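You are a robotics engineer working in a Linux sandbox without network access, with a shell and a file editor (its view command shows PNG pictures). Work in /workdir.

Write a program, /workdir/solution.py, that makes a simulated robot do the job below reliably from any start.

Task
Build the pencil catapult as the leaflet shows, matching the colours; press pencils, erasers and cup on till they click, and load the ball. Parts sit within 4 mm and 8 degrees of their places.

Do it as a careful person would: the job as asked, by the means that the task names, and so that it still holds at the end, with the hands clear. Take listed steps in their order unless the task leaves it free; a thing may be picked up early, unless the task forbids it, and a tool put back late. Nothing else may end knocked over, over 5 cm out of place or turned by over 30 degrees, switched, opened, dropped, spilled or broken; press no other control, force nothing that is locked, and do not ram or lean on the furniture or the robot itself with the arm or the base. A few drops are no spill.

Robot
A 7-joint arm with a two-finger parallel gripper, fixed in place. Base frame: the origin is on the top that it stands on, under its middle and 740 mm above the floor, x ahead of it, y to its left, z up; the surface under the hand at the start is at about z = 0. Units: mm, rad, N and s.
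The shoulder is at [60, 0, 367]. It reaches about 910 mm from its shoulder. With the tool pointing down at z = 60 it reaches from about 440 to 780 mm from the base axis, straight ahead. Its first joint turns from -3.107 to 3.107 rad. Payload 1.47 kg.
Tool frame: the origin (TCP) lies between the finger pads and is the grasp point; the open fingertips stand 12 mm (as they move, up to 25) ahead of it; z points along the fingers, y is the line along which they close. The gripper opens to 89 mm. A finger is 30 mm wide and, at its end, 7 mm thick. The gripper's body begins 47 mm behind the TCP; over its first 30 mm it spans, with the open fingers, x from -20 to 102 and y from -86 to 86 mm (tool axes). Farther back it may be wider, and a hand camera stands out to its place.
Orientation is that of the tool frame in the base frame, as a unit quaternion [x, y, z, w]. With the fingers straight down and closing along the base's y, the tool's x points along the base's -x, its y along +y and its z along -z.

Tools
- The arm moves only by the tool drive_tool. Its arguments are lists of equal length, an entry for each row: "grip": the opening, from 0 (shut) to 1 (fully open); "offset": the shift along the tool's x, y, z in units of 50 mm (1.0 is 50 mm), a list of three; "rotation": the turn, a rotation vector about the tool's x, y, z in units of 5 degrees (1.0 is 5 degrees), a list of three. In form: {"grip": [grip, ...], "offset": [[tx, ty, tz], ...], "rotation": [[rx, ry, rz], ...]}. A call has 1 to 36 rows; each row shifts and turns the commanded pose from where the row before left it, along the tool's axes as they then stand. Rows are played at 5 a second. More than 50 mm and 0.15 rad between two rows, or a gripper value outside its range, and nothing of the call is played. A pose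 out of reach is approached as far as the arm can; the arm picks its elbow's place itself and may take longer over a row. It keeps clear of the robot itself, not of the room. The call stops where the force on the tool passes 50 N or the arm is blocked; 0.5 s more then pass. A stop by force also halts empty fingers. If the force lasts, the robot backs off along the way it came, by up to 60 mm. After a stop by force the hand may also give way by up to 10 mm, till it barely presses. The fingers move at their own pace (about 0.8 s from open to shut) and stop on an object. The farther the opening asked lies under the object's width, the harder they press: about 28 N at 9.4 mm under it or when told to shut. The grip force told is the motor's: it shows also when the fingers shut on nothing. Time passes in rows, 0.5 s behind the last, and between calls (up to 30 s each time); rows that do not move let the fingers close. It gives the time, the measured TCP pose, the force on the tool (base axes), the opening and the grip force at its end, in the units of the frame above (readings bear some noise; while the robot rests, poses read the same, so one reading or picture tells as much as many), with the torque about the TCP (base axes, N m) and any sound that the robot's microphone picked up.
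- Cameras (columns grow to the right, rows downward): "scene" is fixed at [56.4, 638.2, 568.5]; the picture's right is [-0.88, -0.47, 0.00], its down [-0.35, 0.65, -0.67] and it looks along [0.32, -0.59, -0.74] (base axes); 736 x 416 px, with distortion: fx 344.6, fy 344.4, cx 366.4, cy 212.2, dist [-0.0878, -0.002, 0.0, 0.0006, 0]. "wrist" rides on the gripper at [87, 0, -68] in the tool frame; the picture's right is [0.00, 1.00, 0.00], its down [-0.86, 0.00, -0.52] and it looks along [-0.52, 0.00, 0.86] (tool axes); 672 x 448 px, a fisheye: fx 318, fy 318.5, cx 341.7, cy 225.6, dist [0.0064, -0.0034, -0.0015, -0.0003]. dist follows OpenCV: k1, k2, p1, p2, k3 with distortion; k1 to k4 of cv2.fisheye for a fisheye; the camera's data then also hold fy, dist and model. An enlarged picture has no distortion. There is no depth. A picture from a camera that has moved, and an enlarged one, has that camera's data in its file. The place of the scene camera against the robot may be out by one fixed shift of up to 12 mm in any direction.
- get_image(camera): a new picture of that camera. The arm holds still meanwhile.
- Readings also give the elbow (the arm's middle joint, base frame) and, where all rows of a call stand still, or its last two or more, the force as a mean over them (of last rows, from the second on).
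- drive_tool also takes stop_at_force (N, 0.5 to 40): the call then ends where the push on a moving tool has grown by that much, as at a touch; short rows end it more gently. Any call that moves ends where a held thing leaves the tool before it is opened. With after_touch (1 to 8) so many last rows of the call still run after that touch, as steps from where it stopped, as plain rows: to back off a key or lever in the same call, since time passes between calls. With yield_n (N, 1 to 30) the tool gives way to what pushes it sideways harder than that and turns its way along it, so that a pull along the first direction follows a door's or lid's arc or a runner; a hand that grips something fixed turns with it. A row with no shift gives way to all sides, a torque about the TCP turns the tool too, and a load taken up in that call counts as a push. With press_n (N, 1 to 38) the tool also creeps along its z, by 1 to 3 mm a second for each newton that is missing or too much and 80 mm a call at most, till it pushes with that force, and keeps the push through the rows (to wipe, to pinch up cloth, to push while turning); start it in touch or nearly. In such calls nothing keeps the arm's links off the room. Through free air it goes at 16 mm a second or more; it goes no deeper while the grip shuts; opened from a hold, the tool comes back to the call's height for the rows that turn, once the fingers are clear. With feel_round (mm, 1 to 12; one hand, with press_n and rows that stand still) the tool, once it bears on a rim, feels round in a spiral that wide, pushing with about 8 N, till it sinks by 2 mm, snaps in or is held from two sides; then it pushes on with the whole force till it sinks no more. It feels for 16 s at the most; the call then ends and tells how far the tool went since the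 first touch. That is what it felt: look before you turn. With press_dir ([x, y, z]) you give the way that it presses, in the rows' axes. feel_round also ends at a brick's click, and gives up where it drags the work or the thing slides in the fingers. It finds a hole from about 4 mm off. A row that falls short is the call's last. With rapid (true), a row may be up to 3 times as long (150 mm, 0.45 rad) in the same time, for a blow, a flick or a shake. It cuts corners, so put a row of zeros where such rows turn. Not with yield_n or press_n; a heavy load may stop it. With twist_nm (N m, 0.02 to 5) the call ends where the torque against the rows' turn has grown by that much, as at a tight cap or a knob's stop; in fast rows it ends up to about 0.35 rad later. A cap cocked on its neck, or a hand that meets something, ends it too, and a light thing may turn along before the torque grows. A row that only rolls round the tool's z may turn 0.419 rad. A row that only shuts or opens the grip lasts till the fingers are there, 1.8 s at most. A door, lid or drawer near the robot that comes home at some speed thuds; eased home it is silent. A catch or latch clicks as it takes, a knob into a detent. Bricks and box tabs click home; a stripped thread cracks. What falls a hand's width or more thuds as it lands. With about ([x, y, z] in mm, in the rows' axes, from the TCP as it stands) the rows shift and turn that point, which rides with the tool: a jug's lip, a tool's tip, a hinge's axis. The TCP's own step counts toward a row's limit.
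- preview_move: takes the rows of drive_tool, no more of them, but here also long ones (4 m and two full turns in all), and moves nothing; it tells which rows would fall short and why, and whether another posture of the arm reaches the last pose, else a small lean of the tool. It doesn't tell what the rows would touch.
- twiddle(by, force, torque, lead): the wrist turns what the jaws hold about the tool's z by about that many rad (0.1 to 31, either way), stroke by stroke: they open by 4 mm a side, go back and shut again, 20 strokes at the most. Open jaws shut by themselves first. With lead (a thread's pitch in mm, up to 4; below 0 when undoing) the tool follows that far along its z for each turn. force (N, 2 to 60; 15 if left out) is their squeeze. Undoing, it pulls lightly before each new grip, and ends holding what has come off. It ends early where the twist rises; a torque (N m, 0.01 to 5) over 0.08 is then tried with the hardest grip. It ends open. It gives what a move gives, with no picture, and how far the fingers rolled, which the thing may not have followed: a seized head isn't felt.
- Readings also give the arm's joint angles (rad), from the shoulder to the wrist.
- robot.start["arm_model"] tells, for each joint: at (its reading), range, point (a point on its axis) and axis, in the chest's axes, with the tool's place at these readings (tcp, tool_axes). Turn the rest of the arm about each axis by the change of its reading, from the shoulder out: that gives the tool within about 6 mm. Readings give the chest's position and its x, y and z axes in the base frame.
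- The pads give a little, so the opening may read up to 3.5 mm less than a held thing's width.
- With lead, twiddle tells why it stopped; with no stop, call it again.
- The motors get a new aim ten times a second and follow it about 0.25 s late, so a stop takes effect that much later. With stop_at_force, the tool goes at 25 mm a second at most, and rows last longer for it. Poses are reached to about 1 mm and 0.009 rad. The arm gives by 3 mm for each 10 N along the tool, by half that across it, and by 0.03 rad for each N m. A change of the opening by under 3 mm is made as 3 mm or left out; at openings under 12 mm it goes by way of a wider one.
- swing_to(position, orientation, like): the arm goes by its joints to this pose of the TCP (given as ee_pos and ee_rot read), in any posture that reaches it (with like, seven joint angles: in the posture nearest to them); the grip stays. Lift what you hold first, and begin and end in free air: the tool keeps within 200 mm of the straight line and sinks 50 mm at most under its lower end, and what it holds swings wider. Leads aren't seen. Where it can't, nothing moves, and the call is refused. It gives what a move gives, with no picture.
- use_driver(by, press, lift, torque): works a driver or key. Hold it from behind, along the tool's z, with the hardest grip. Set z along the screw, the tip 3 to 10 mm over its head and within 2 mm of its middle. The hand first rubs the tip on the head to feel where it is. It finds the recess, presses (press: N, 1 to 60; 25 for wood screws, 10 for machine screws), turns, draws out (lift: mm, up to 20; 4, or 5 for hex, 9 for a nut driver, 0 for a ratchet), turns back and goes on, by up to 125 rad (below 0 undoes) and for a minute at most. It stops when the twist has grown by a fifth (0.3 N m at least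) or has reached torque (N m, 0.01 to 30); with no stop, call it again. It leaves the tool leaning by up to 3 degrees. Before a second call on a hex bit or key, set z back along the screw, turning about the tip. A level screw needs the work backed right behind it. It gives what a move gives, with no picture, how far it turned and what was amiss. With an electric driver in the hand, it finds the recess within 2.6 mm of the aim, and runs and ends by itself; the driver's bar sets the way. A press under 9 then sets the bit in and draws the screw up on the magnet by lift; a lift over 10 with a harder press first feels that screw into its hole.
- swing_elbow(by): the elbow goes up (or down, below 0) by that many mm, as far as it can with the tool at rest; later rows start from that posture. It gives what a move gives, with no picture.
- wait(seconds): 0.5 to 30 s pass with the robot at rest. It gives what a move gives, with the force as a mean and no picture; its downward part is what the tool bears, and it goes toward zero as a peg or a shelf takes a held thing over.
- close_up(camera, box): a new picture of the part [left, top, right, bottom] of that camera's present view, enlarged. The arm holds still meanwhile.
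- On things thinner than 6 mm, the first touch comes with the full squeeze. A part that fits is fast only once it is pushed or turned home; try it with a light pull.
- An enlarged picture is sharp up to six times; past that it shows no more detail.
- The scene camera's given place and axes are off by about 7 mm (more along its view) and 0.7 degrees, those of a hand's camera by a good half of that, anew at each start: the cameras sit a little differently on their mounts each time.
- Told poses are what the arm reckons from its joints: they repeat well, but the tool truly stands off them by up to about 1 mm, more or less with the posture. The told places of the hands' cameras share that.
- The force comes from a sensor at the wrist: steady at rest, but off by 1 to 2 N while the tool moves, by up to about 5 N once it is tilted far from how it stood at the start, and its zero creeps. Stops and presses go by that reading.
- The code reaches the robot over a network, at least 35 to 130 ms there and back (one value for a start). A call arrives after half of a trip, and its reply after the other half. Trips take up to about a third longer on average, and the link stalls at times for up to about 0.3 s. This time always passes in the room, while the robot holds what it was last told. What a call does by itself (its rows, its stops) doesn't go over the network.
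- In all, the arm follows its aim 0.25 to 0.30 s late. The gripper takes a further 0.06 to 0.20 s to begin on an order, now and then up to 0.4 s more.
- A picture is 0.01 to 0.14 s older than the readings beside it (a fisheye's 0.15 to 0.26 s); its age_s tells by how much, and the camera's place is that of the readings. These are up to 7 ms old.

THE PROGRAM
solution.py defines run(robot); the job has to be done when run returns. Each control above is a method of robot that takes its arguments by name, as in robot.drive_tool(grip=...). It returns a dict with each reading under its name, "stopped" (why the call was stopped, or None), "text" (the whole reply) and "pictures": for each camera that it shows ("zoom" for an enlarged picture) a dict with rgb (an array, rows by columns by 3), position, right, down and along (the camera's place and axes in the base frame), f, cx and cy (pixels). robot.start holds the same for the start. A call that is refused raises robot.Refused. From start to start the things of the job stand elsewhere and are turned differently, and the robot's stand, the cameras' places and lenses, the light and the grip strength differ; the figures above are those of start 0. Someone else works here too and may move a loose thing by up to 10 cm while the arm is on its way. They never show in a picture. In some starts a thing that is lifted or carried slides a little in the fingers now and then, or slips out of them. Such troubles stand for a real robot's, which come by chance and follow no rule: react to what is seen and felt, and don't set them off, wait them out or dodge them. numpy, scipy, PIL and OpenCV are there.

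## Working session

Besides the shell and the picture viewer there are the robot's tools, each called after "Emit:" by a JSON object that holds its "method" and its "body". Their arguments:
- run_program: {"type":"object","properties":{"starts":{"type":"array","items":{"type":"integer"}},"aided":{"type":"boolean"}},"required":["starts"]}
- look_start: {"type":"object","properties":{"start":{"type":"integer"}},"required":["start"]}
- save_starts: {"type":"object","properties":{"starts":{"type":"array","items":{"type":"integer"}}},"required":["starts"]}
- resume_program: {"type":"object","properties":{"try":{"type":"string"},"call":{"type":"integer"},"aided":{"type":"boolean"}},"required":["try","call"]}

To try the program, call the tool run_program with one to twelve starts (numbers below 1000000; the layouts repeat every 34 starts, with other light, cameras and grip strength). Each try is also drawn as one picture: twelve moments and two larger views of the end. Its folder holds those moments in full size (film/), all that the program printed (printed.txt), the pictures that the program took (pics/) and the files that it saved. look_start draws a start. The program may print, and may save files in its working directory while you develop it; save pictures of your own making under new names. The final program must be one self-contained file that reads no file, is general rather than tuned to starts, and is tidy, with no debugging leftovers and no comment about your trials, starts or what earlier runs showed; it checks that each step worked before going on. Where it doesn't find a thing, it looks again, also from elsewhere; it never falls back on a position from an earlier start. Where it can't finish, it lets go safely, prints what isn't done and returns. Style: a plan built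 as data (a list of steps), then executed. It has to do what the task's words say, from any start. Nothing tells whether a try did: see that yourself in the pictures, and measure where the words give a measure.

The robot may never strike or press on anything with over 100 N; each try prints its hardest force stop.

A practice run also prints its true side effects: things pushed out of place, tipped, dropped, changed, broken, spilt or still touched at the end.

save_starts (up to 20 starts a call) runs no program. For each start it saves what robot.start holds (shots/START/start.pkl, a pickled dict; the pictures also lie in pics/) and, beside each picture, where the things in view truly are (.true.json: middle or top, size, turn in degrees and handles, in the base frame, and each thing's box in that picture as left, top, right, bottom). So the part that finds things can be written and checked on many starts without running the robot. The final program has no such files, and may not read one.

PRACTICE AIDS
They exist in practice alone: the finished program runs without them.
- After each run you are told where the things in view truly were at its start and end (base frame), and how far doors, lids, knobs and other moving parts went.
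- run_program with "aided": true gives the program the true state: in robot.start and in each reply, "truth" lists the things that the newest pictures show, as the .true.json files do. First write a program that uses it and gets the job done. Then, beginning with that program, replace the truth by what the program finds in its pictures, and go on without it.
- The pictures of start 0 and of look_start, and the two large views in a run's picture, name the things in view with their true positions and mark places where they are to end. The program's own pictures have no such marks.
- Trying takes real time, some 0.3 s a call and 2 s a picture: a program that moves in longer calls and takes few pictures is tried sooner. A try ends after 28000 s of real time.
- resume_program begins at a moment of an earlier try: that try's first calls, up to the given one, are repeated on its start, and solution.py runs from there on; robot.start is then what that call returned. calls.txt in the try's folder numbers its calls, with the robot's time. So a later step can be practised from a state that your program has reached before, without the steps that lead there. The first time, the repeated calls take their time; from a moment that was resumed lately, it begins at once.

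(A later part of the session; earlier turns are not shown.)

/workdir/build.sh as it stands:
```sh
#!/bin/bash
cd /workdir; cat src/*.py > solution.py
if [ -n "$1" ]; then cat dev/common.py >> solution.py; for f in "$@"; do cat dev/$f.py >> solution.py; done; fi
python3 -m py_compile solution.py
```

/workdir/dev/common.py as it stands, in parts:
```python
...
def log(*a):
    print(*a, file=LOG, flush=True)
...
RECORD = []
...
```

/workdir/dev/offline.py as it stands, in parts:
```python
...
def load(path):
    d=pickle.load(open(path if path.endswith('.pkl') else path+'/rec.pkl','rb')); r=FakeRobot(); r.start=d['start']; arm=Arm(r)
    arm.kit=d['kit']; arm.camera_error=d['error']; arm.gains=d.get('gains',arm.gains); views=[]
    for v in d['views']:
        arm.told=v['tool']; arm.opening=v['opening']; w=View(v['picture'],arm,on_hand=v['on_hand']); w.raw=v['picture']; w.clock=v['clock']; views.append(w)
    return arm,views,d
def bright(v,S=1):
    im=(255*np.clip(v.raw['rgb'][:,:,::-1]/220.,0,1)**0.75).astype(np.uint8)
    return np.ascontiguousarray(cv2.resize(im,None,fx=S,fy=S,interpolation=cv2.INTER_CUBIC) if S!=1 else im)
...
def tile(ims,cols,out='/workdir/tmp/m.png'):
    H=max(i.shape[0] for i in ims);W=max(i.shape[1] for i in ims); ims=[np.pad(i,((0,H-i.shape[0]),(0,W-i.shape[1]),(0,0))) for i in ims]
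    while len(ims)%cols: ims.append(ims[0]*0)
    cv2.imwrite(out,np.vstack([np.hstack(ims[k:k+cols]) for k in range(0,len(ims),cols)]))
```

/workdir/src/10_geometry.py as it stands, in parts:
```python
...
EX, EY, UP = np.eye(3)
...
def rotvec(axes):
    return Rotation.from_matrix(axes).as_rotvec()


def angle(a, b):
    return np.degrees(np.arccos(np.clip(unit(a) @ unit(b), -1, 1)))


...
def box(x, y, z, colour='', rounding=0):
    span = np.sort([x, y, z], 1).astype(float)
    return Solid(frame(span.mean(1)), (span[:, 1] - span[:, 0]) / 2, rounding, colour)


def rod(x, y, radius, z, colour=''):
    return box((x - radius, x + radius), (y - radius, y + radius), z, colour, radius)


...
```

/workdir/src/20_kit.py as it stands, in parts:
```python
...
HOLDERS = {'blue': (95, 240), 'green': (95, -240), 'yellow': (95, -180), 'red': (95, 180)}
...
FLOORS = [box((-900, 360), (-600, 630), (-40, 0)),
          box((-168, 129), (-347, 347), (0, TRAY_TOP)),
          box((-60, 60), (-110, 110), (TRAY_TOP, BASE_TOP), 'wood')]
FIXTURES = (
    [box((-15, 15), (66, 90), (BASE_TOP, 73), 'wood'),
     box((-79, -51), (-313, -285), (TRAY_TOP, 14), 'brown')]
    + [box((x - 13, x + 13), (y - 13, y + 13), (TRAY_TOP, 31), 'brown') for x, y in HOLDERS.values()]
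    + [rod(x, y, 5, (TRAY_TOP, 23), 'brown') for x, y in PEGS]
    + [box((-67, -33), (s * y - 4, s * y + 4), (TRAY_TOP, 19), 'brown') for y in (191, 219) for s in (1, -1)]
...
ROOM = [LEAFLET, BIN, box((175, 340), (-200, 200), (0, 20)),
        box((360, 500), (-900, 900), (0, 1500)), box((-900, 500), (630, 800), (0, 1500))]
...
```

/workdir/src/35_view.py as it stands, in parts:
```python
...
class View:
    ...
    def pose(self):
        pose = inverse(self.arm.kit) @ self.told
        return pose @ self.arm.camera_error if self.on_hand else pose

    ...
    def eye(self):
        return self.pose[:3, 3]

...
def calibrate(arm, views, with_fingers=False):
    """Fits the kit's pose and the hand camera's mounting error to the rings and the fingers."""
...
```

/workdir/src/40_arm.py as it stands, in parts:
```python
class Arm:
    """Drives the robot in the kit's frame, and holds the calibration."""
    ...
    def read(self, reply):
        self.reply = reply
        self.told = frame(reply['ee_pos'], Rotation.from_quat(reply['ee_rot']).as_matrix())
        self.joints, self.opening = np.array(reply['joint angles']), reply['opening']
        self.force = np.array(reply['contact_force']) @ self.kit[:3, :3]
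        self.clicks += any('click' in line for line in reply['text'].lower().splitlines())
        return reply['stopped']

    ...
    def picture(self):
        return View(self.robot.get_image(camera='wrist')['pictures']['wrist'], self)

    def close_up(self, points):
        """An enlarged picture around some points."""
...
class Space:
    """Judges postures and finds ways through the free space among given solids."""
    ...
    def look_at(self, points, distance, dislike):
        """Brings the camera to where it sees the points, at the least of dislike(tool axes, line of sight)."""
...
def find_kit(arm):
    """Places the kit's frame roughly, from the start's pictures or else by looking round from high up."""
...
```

View /workdir/start0/pics/000_scene.png

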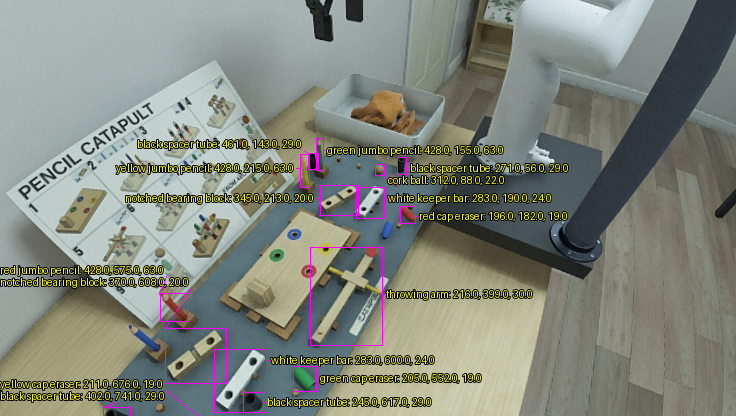

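View /workdir/start0/pics/000_wrist.png

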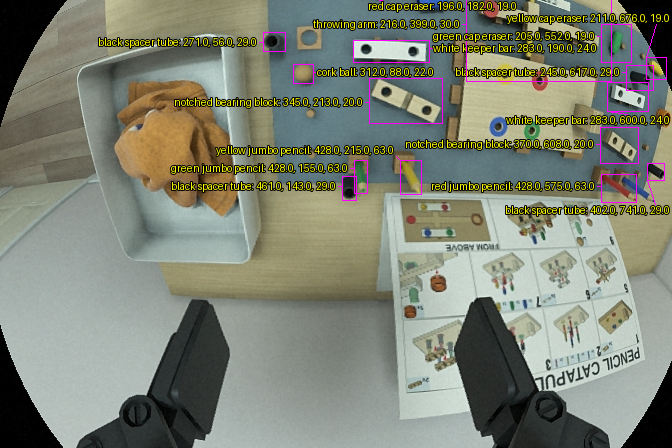

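```bash
cd /workdir && ls runs; ls runs/005_start5 runs/004* runs/003* | head -120; cat tmp/mont.py; ls shots/5 shots/5/pics; cat shots/5/pics/*wrist*.true.json | head -c 2500
```

```text
002_start1
003_start1
004_start5
005_start5
006_start5
007_start5
008_start5
009_start12
009_start15
009_start6
runs/003_start1:
calls.txt
film
film.png
pics
printed.txt
solution.py

runs/004_start5:
calls.txt
film
film.png
pics
printed.txt
solution.py

runs/005_start5:
armend.png
armmid.png
base.png
block.png
calls.txt
cup.png
eraser.png
film
film.png
keeper.png
leaf0.png
leaf1.png
leaf2.png
leaf3.png
pencil.png
pics
printed.txt
solution.py
import sys,cv2,numpy as np
out=sys.argv[1]; cols=int(sys.argv[2]); W=int(sys.argv[3]); ims=[]
for f in sys.argv[4:]:
    im=cv2.imread(f); s=W/im.shape[1]; im=cv2.resize(im,None,fx=s,fy=s,interpolation=cv2.INTER_AREA if s<1 else cv2.INTER_CUBIC)
    im=im[:,:W]; 
    if im.shape[1]<W: im=np.pad(im,((0,0),(0,W-im.shape[1]),(0,0)))
    cv2.putText(im,f.split('/')[-1][:-4],(4,14),0,0.5,(0,255,255),1); ims.append(im)
H=max(i.shape[0] for i in ims); ims=[np.pad(i,((0,H-i.shape[0]),(0,0),(0,0))) for i in ims]
while len(ims)%cols: ims.append(ims[0]*0)
cv2.imwrite(out,np.vstack([np.hstack(ims[k:k+cols]) for k in range(0,len(ims),cols)]))
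shots/5:
pics
start.pkl

shots/5/pics:
000_scene.json
000_scene.png
000_scene.true.json
000_wrist.json
000_wrist.png
000_wrist.true.json
{"time_s": 0.0, "things": [{"name": "black spacer tube", "centre": [456.0, 524.0, 29.0], "size": [17.0, 17.0, 36.0], "yaw": -172.0, "tilt": 0, "foot_top_z": [11.0, 47.0], "box": [498, 192, 516, 215]}, {"name": "black spacer tube", "centre": [453.0, -70.0, 29.0], "size": [17.0, 17.0, 36.0], "yaw": 17.0, "tilt": 0, "foot_top_z": [11.0, 47.0], "box": [89, 194, 110, 216]}, {"name": "black spacer tube", "centre": [392.0, 9.0, 29.0], "size": [17.0, 17.0, 36.0], "yaw": 178.0, "tilt": 0, "foot_top_z": [11.0, 47.0], "box": [113, 152, 138, 175]}, {"name": "black spacer tube", "centre": [266.0, 559.0, 29.0], "size": [17.0, 17.0, 36.0], "yaw": -157.0, "tilt": 0, "foot_top_z": [11.0, 47.0], "box": [535, 53, 567, 77]}, {"name": "notched bearing block", "centre": [358.0, 450.0, 20.0], "size": [86.0, 22.0, 18.0], "yaw": -90.0, "tilt": 0, "foot_top_z": [11.0, 29.0], "box": [425, 112, 500, 140]}, {"name": "white keeper bar", "centre": [283.0, 450.0, 24.0], "size": [86.0, 22.0, 9.0], "yaw": -90.0, "tilt": 0, "foot_top_z": [19.0, 28.0], "box": [431, 51, 508, 80]}, {"name": "notched bearing block", "centre": [333.0, 38.0, 20.0], "size": [86.0, 22.0, 18.0], "yaw": 104.0, "tilt": 0, "foot_top_z": [11.0, 29.0], "box": [107, 96, 169, 139]}, {"name": "white keeper bar", "centre": [283.0, 40.0, 24.0], "size": [86.0, 22.0, 9.0], "yaw": -90.0, "tilt": 0, "foot_top_z": [19.0, 28.0], "box": [101, 65, 163, 97]}, {"name": "throwing arm", "centre": [216.0, 250.0, 30.0], "size": [199.0, 104.0, 18.0], "yaw": -90.0, "tilt": 0, "foot_top_z": [21.0, 39.0], "box": [187, -47, 388, 57]}, {"name": "cork ball", "centre": [359.0, -92.0, 22.0], "size": [23.0, 22.0, 22.0], "yaw": -58.0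, "tilt": 0, "foot_top_z": [11.0, 33.0], "box": [69, 138, 85, 156]}, {"name": "red jumbo pencil", "centre": [428.0, 425.0, 63.0], "size": [11.0, 11.0, 104.0], "yaw": -90.0, "tilt": 0, "foot_top_z": [11.0, 115.0], "box": [435, 178, 462, 216]}, {"name": "red cap eraser", "centre": [243.0, -6.0, 19.0], "size": [16.0, 16.0, 37.0], "yaw": 131.0, "tilt": 90, "foot_top_z": [11.0, 27.0], "box": [91, 44, 116, 76]}, {"name": "yellow jumbo pencil", "centre": [428.0, 65.0, 63.0], "size": [11.0, 11.0, 104.0], "yaw": -90.0, "tilt": 0, "foot_top_z": [11.0, 115.0], "box": [129, 181, 167, 217]}, {"name": "yellow cap eraser", "centre": [132.0, 505.0, 8.0], "size": [16.0, 16.0, 37.0], "yaw": 46.0, "tilt": 90, "foot_top_z": [0.0, 16.0], "box": [490, -62, 526, -27]}, {"name": "green jumbo pencil", "centre": [428.0, 5.0, 63.0], "size": [11.0, 
```

```bash
cd /workdir && python3 tmp/mont.py tmp/m.png 4 400 runs/005_start5/{armend,armmid,base,block,cup,eraser,keeper,pencil}.png && python3 tmp/mont.py tmp/m2.png 2 672 runs/005_start5/leaf{0,1,2,3}.png
```

```text
(no output)
```

View /workdir/tmp/m.png

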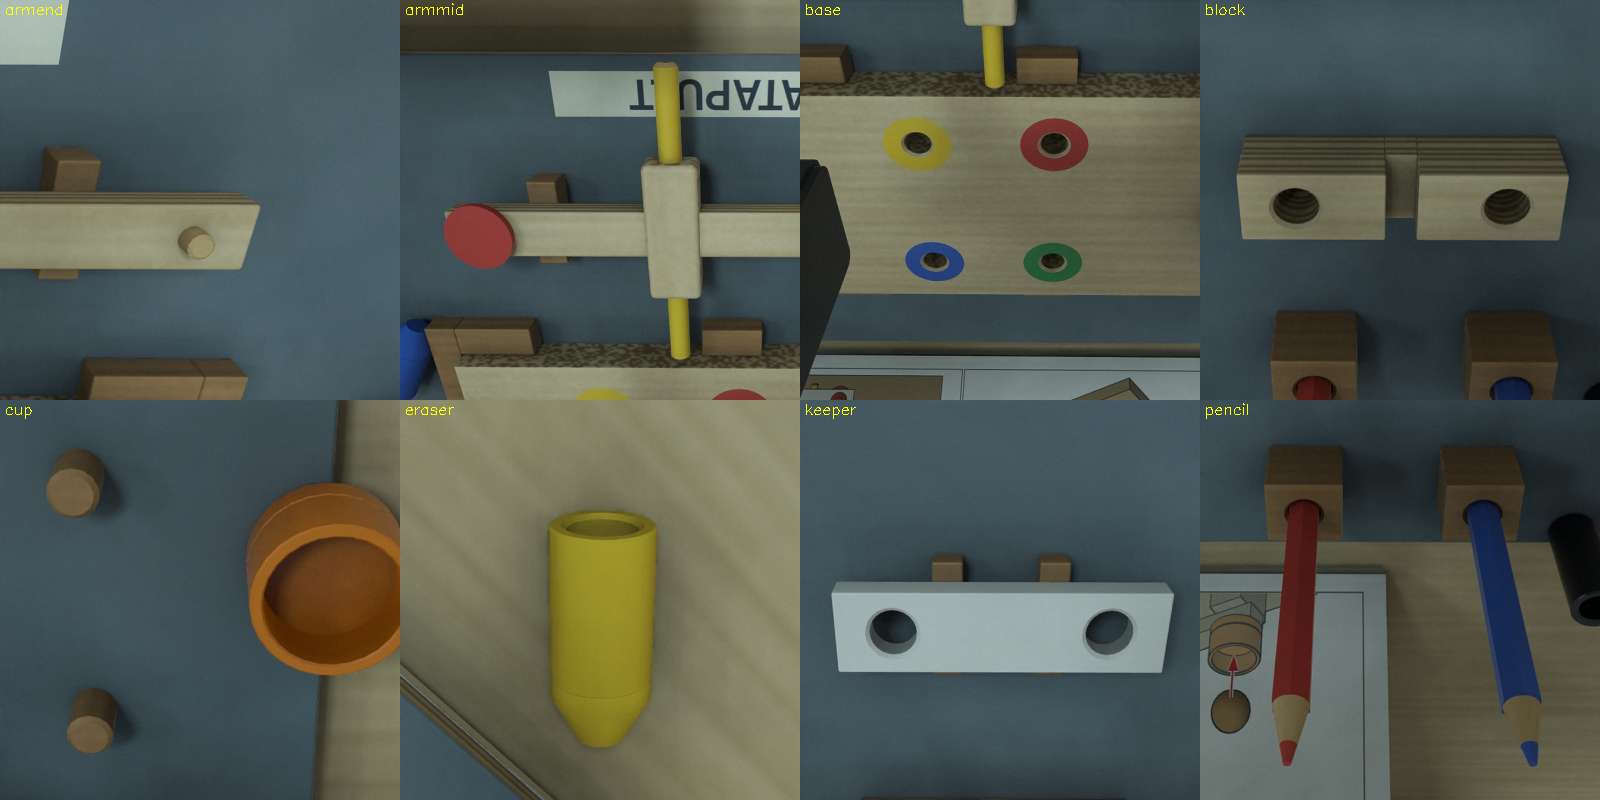

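View /workdir/tmp/m2.png

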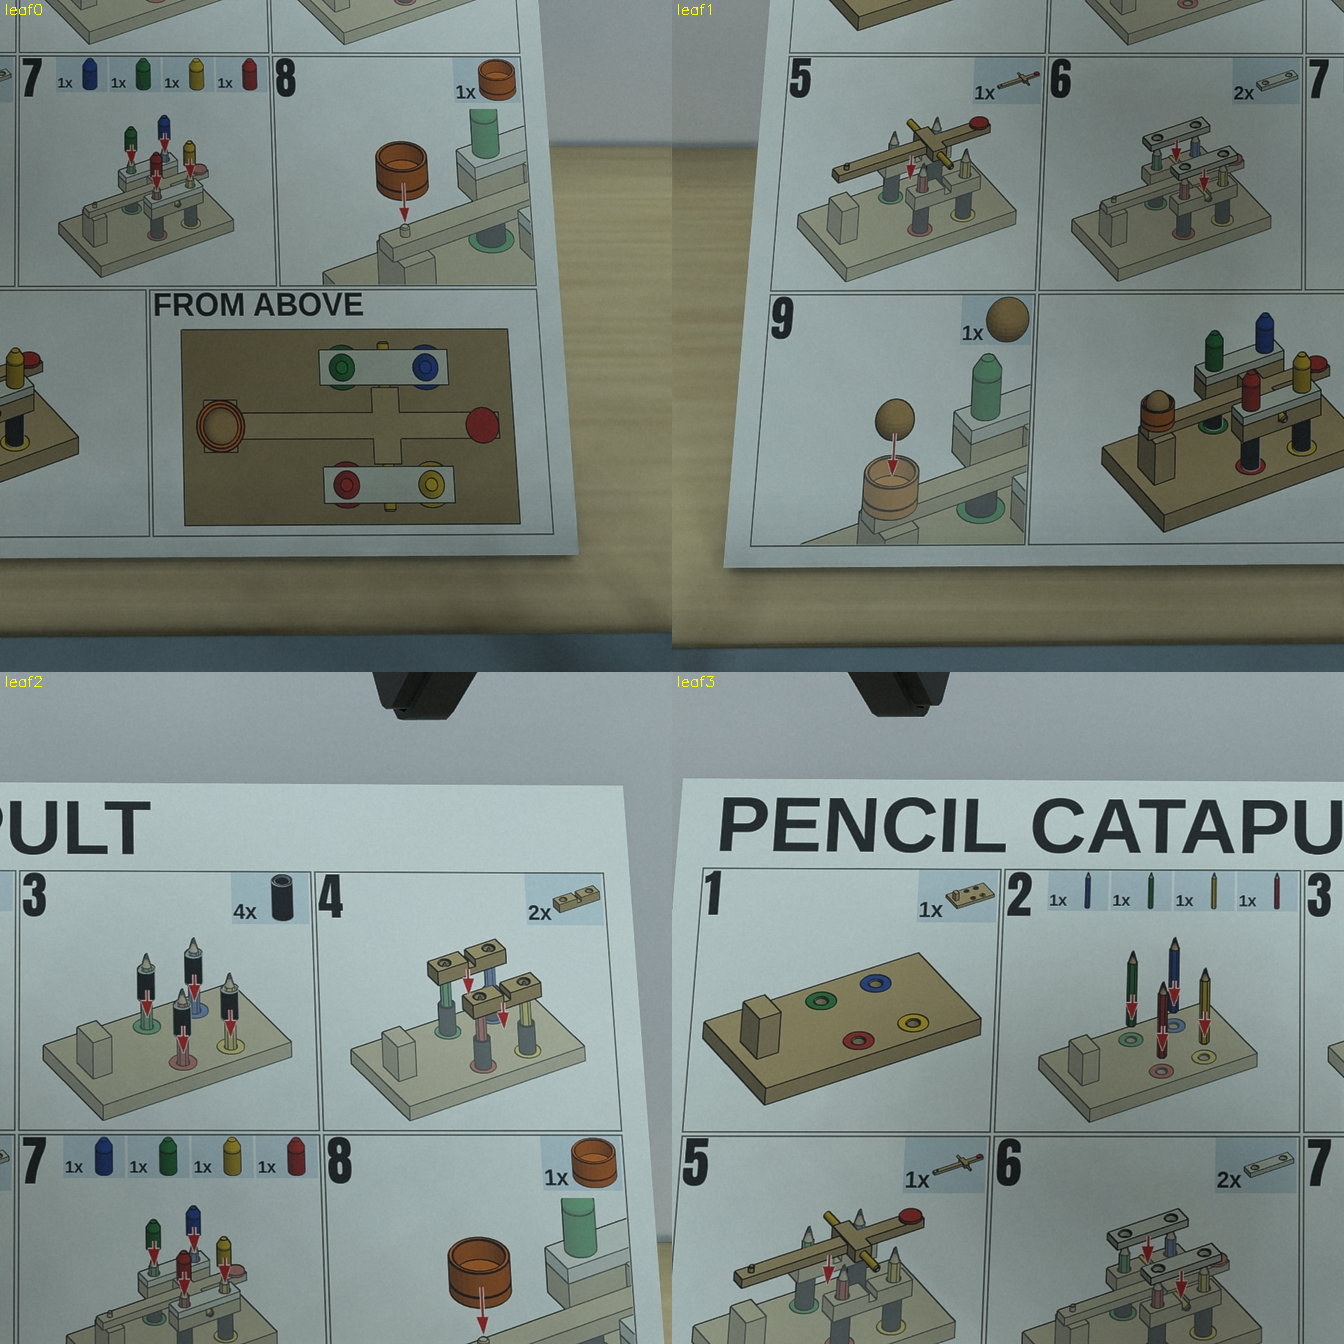

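```bash
cd /workdir && cat > dev/measure.py <<'EOF'
def run(robot):
    arm = Arm(robot)
    find_kit(arm); log(arm.kit[:3,3])
    solids = FLOORS + FIXTURES + ROOM + [box((-270,180),(-390,440),(0,50))] + [rod(x,y,6,(11,116)) for x,y in HOLDERS.values()]
    views = []; used = []
    def go(target, dist, steep):
        def dislike(axes, sight):
            return abs(angle(sight,-UP)-steep)/10 + sum(np.exp(-(angle(sight,a)/40)**2)*4 for a in used)
        sp = Space(arm, solids); sp.solids_all = sp.solids
        sp.look_at(np.array(target,float), dist, dislike)
        used.append((arm.pose@arm.mount)[:3,2])
    for k,steep in enumerate((10,35,35,35)):
        go((0,-25,55), 210, steep); views.append(arm.picture())
        if k in (0,3): log(calibrate(arm, views, k==3), arm.kit[:3,3], arm.camera_error[:3,3], np.degrees(rotvec(arm.camera_error[:3,:3])))
    tags = {}
    def ball(p,r): return np.array(p,float)+r*np.r_[np.eye(3),-np.eye(3)]
    groups = [
      ((0,10,55), dict(sock=((36,3,28),16), post=((0,78,50),35), rings=((0,-25,28),55), base=((0,0,20),125))),
      ((-117,0,55), dict(hub=((-117,-20,30),58), peg=((-117,85,30),28), button=((-117,-75,30),28))),
      ((-10,230,55), dict(block=((25,205,20),48), keeper=((-50,205,24),48), tube=((-67,314,29),24))),
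      ((90,260,70), dict(pencil=((95,180,63),60), tip=((95,240,103),18), cup=((57,345,22),32), tube2=((123,279,29),24))),
      ((-30,-290,55), dict(ball=((26,-337,22),18), eraser=((-90,-251,19),24), tube3=((59,-236,29),24), seat=((-65,-300,12),25))),
    ]
    for target, items in groups:
        used.clear()
        for steep in (8,42,42,42):
            try: go(target, 175, steep)
            except Trouble as e: log('skip', e); continue
            v = arm.picture()
            if 'rings' in items: views.append(v)
            for name,(p,r) in items.items():
                v = arm.close_up(ball(p,r)); tags.setdefault(name,[]).append(v.number)
    log(calibrate(arm, views, True), arm.kit[:3,3], arm.camera_error[:3,3], np.degrees(rotvec(arm.camera_error[:3,:3])))
    pickle.dump(dict(views=RECORD, kit=arm.kit, error=arm.camera_error, start=robot.start, tags=tags), open('rec.pkl','wb'))
EOF
./build.sh measure
```

```text
(no output)
```

Emit:
{"method": "run_program", "body": {"starts": [5]}}

```text
start 5: the program ran to its end; ended at 102 s after 147 calls; force stops 0; side effects: none; picture: runs/010_start5/film.png
truly, at the start (base frame, mm): black spacer tube middle [456.0, 524.0, 29.0], turned -172.0 degrees; black spacer tube middle [453.0, -70.0, 29.0], turned 17.0 degrees; black spacer tube middle [392.0, 9.0, 29.0], turned 178.0 degrees; black spacer tube middle [266.0, 559.0, 29.0], turned -157.0 degrees; notched bearing block middle [358.0, 450.0, 20.0], turned -90.0 degrees; white keeper bar middle [283.0, 450.0, 24.0], turned -90.0 degrees; notched bearing block middle [333.0, 38.0, 20.0], turned 104.0 degrees; white keeper bar middle [283.0, 40.0, 24.0], turned -90.0 degrees; throwing arm middle [216.0, 250.0, 30.0], turned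 -90.0 degrees; cork ball middle [359.0, -92.0, 22.0], turned -58.0 degrees; red jumbo pencil middle [428.0, 425.0, 63.0], turned -90.0 degrees; red cap eraser middle [243.0, -6.0, 19.0], turned 131.0 degrees; yellow jumbo pencil middle [428.0, 65.0, 63.0], turned -90.0 degrees; yellow cap eraser middle [132.0, 505.0, 8.0], turned 46.0 degrees; green jumbo pencil middle [428.0, 5.0, 63.0], turned -90.0 degrees; green cap eraser middle [129.0, 395.0, 8.0], turned 127.0 degrees
truly, at the end (base frame, mm): black spacer tube middle [456.0, 524.0, 29.0], turned -172.0 degrees; black spacer tube middle [453.0, -70.0, 29.0], turned 17.0 degrees; black spacer tube middle [392.0, 9.0, 29.0], turned 178.0 degrees; black spacer tube middle [266.0, 559.0, 29.0], turned -157.0 degrees; notched bearing block middle [358.0, 450.0, 20.0], turned -90.0 degrees; white keeper bar middle [283.0, 450.0, 24.0], turned -90.0 degrees; notched bearing block middle [333.0, 38.0, 20.0], turned 104.0 degrees; white keeper bar middle [283.0, 40.0, 24.0], turned -90.0 degrees; throwing arm middle [216.0, 250.0, 30.0], turned -90.0 degrees; cork ball middle [359.0, -92.0, 22.0], turned -58.0 degrees; red jumbo pencil middle [428.0, 425.0, 63.0], turned -90.0 degrees; red cap eraser middle [243.0, -6.0, 19.0], turned 131.0 degrees; yellow jumbo pencil middle [428.0, 65.0, 63.0], turned -90.0 degrees; yellow cap eraser middle [132.0, 505.0, 8.0], turned 46.0 degrees; green jumbo pencil middle [428.0, 5.0, 63.0], turned -90.0 degrees; green cap eraser middle [129.0, 395.0, 8.0], turned 127.0 degrees
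```

```bash
cd /workdir && grep -v -e swing -e drive runs/010_start5/log.txt | cut -c1-900 | tail -12; cat > tmp/v1.py <<'EOF'
exec(open('/workdir/dev/offline.py').read())
arm,views,d=load('/workdir/runs/010_start5'); tags=d['tags']
names=sys.argv[1:]
ims=[cv2.resize(bright(views[i]),(400,400),interpolation=cv2.INTER_AREA) for n in names for i in tags[n]]
tile(ims,4)
EOF
python3 tmp/v1.py post hub peg button
```

```text
[337.89 247.59   0.  ]
[ 0.02  0.03  0.09  0.02 -0.28 -0.05  0.17  0.01 -0.18  0.    0.28 -1.12 -0.05 -0.03 -0.01] [337.04 244.72  -0.13] [ 0.    1.13 -4.48] [-0.02 -0.01 -0.  ]
[ 0.23  0.34  0.46  0.05 -0.04 -0.11  0.11 -0.12 -0.19  0.13 -0.1   0.09 -0.23  0.71 -0.31  0.86  0.15 -0.88 -0.13 -0.4  -0.2  -0.68  0.27 -0.23  0.18  0.46  0.5  -0.31 -0.32  0.19  0.06 -0.8   0.42
  0.85  0.24  0.63  0.22  0.49 -0.24  0.6  -0.35 -0.03 -0.15 -0.13 -0.16 -0.86 -0.33 -0.02 -0.8   0.18  0.8  -0.38 -0.11 -0.39 -0.32 -0.34 -0.22  0.24  0.2  -0.1  -0.23 -0.18 -0.13 -0.08  0.01 -1.31
  1.3  -0.32 -0.23] [333.36 245.16  -0.09] [-0.33  0.02 -5.24] [ 0.52 -0.13 -0.09]
[ 0.1   0.36  0.48  0.11 -0.07 -0.25  0.19 -0.2  -0.41  0.27 -0.4   0.08 -0.45  0.91 -0.67  0.99 -0.2  -0.69 -0.52 -0.2  -0.39 -0.41  0.01  0.14  0.13  0.68  0.42 -0.15 -0.46  0.36 -0.15 -0.71  0.63
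  0.35  0.71 -0.2  -0.08  0.05  0.18 -0.41 -0.05 -0.7   0.05 -0.58 -0.1  -0.06  0.19  0.27  0.47 -1.04  0.32 -0.34  0.29 -0.97  0.45 -0.53  0.37  0.19  0.23 -0.54 -0.07  0.83  0.14 -0.03  0.54  0.08
  0.8  -0.09  0.67 -0.07  0.98  0.37  0.32  0.43  0.2   0.61 -0.13  0.51 -0.39  0.35 -0.41  0.33 -0.5   0.18 -0.23 -0.11 -0.08  0.02  0.11 -0.14 -0.14 -0.13 -0.35 -0.61  0.09 -0.02  0.01 -1.31  1.29
 -0.44 -0.22] [333.4  245.2    0.07] [-0.07  0.04 -5.22] [ 0.52 -0.18 -0.09]
```

View /workdir/tmp/m.png

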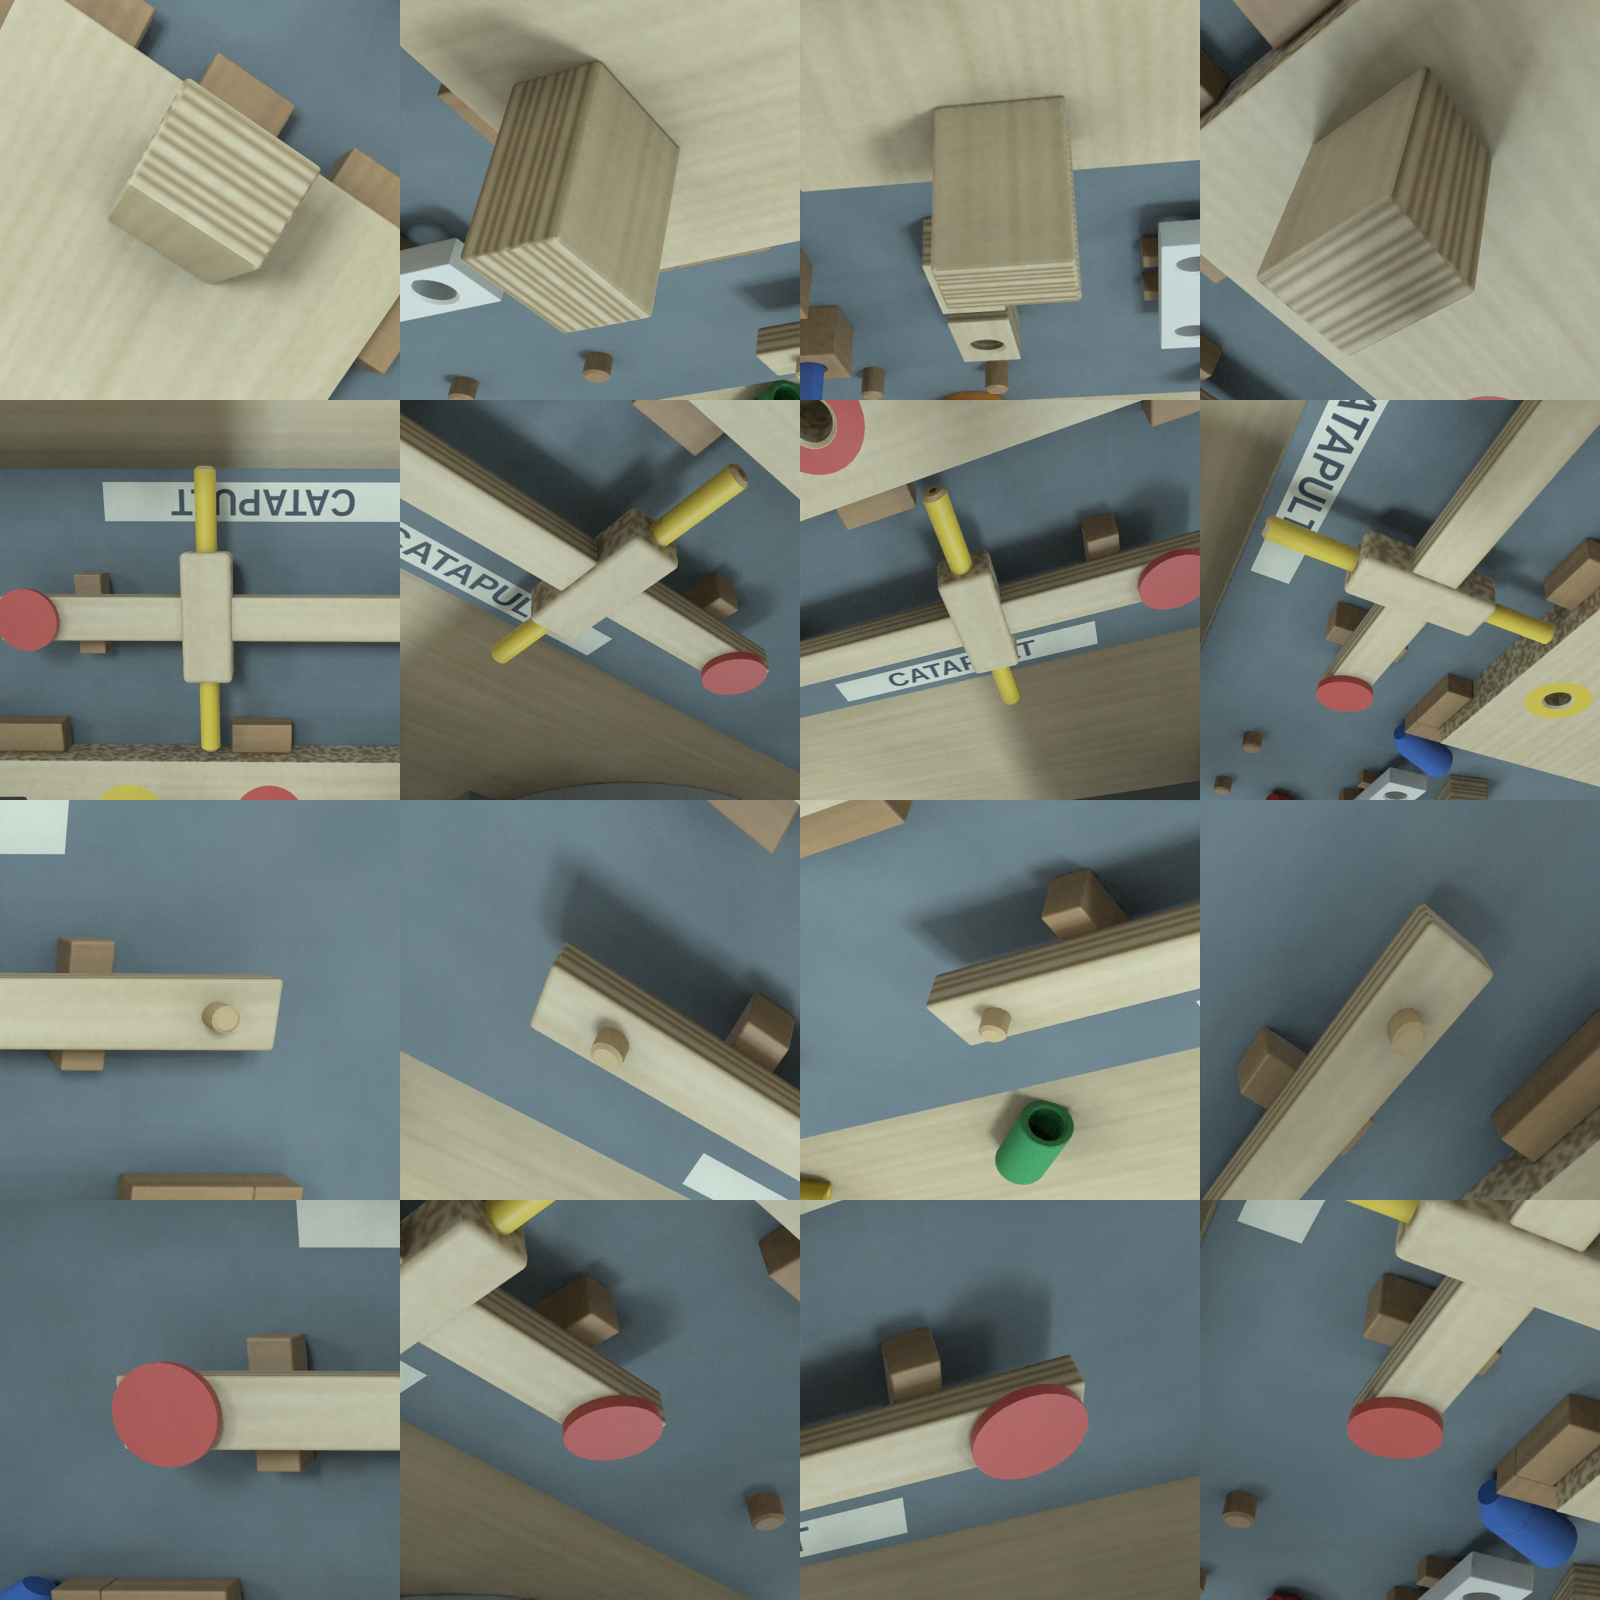

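```bash
cd /workdir && sed -i 's/(400,400)/(320,320)/' tmp/v1.py && python3 tmp/v1.py sock cup tip tube ball
```

```text
(no output)
```

View /workdir/tmp/m.png

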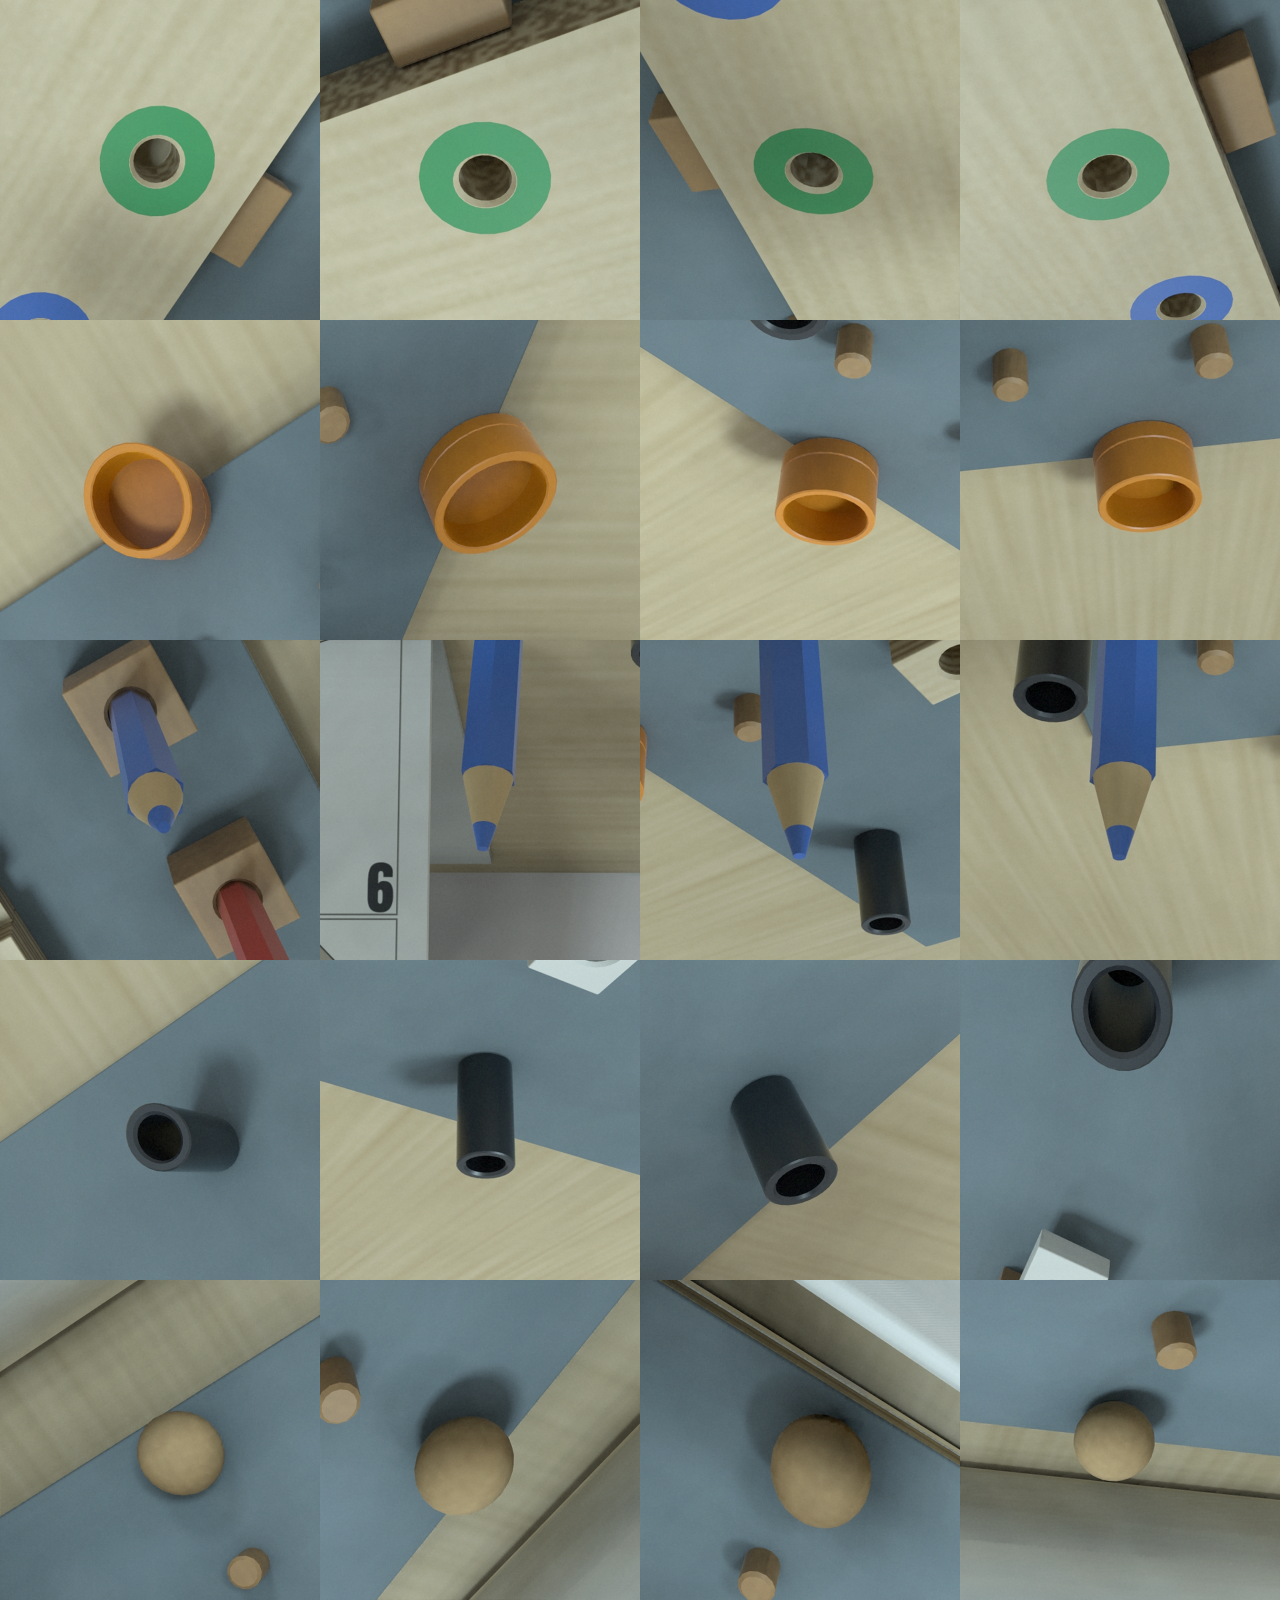

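```bash
cd /workdir && cat > tmp/col.py <<'EOF'
exec(open('/workdir/dev/offline.py').read())
arm,views,d=load('/workdir/runs/010_start5'); tags=d['tags']
def f(n,k,x,y,S=320):
    v=views[tags[n][k]]; x=int(x%S*672/S); y=int(y%S*672/S); c=v.rgb[y-3:y+4,x-3:x+4].reshape(-1,3).mean(0)+4
    return f"({np.log(c[0]/c[1]):+.2f},{np.log(c[2]/c[1]):+.2f},{c.mean():3.0f})"
print('basewood',f('sock',0,60,60),f('sock',1,480,280),f('sock',2,800,100),f('sock',3,1000,100))
print('table',f('cup',0,60,380),f('cup',1,600,560),f('cup',2,700,580),f('tip',1,560,800),f('ball',0,60,1400),f('ball',2,860,1340),f('tube',2,900,1230))
print('mat',f('tube',0,60,1220),f('tube',1,400,1000),f('ball',1,400,1320),f('ball',1,470,1400),f('tube',0,215,1080))
print('cup',f('cup',0,140,490),f('cup',0,90,500),f('cup',0,110,520),f('cup',0,200,520),f('cup',1,470,440),f('cup',1,510,515),f('cup',2,825,475),f('cup',3,1150,460))
print('blue',f('tip',0,135,740),f('tip',1,495,700),f('tip',2,790,700),f('tip',3,1125,700),f('tip',3,1120,840))
print('red',f('tip',0,245,925))
print('cone',f('tip',0,150,790),f('tip',1,488,790),f('tip',2,797,790),f('tip',3,1122,790))
print('holder',f('tip',0,90,690),f('tip',0,210,840),f('ball',3,1175,1355),f('ball',3,1173,1325),f('sock',3,1240,100))
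print('black',f('tube',0,210,1145),f('tube',0,160,1138),f('tube',0,134,1135),f('tube',1,487,1110),f('tube',2,775,1120),f('tube',3,1120,1060))
print('cork',f('ball',0,180,1455),f('ball',0,205,1440),f('ball',1,460,1480),f('ball',1,480,1435),f('ball',2,820,1490),f('ball',2,820,1430),f('ball',3,1112,1460),f('ball',3,1115,1412))
print('white',f('tube',3,1075,1265),f('tube',1,590,970))
S=400
print('armtop',f('peg',0,150,1015,S),f('peg',1,680,1070,S),f('peg',3,1350,1100,S),'side',f('peg',1,680,1020,S),f('peg',2,1000,970,S),'peg',f('peg',0,225,1020,S),f('peg',3,1408,1038,S))
print('axle',f('hub',0,205,500,S),f('hub',1,700,505,S),'button',f('button',0,165,1415,S),f('button',1,615,1435,S),f('button',2,1030,1420,S))
print('green',f('peg',2,1025,1160,S),f('peg',2,1045,1125,S),'blueE',f('button',3,1530,1530,S))
EOF
python3 tmp/col.py
```

```text
basewood (-0.01,-0.19,144) (-0.01,-0.17,154) (+0.02,-0.23,107) (-0.01,-0.18,140)
table (+0.01,-0.22,136) (+0.01,-0.22,119) (+0.02,-0.23,140) (+0.04,-0.25, 76) (+0.00,-0.23, 95) (+0.00,-0.21, 74) (+0.03,-0.26,104)
mat (-0.23,+0.09, 86) (-0.24,+0.08, 86) (-0.25,+0.08, 88) (-0.22,+0.06, 34) (-0.23,+0.06, 49)
cup (+0.47,-0.67, 81) (+0.44,-0.85, 99) (+0.75,-1.39, 37) (+0.36,-0.37, 56) (+0.48,-1.16, 55) (+0.65,-1.83, 44) (+0.47,-0.92, 53) (+0.47,-1.16, 62)
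blue (-0.36,+0.50, 62) (-0.51,+0.60, 54) (-0.43,+0.56, 52) (-0.57,+0.66, 59) (-0.46,+0.59, 57)
red (+0.91,-0.15, 44)
cone (+0.14,-0.39, 79) (+0.12,-0.37, 76) (+0.11,-0.38, 68) (+0.10,-0.38, 74)
holder (+0.12,-0.25, 86) (+0.18,-0.29, 33) (+0.15,-0.35,102) (+0.16,-0.34, 41) (+0.13,-0.29, 89)
black (-0.25,+0.09, 27) (-0.08,-0.21,  9) (-0.12,+0.06, 39) (-0.15,+0.07, 23) (-0.26,+0.13, 22) (-0.16,+0.08, 44)
cork (+0.11,-0.34,104) (+0.12,-0.36, 94) (+0.12,-0.35, 96) (+0.15,-0.41, 50) (+0.12,-0.35, 91) (+0.17,-0.44, 38) (+0.10,-0.35,110) (+0.13,-0.42, 36)
white (-0.10,-0.01,167) (-0.11,-0.00,172)
armtop (-0.01,-0.19,148) (-0.02,-0.15,156) (+0.01,-0.22,105) side (+0.09,-0.33, 50) (+0.07,-0.29, 62) peg (+0.05,-0.31,134) (+0.08,-0.33, 95)
axle (+0.05,-0.86,124) (+0.06,-0.99,104) button (+0.79,-0.03, 84) (+0.64,+0.00, 91) (+0.68,+0.00, 93)
green (-1.01,-0.54, 79) (-0.96,-0.68, 11) blueE (-0.62,+0.67, 60)
```

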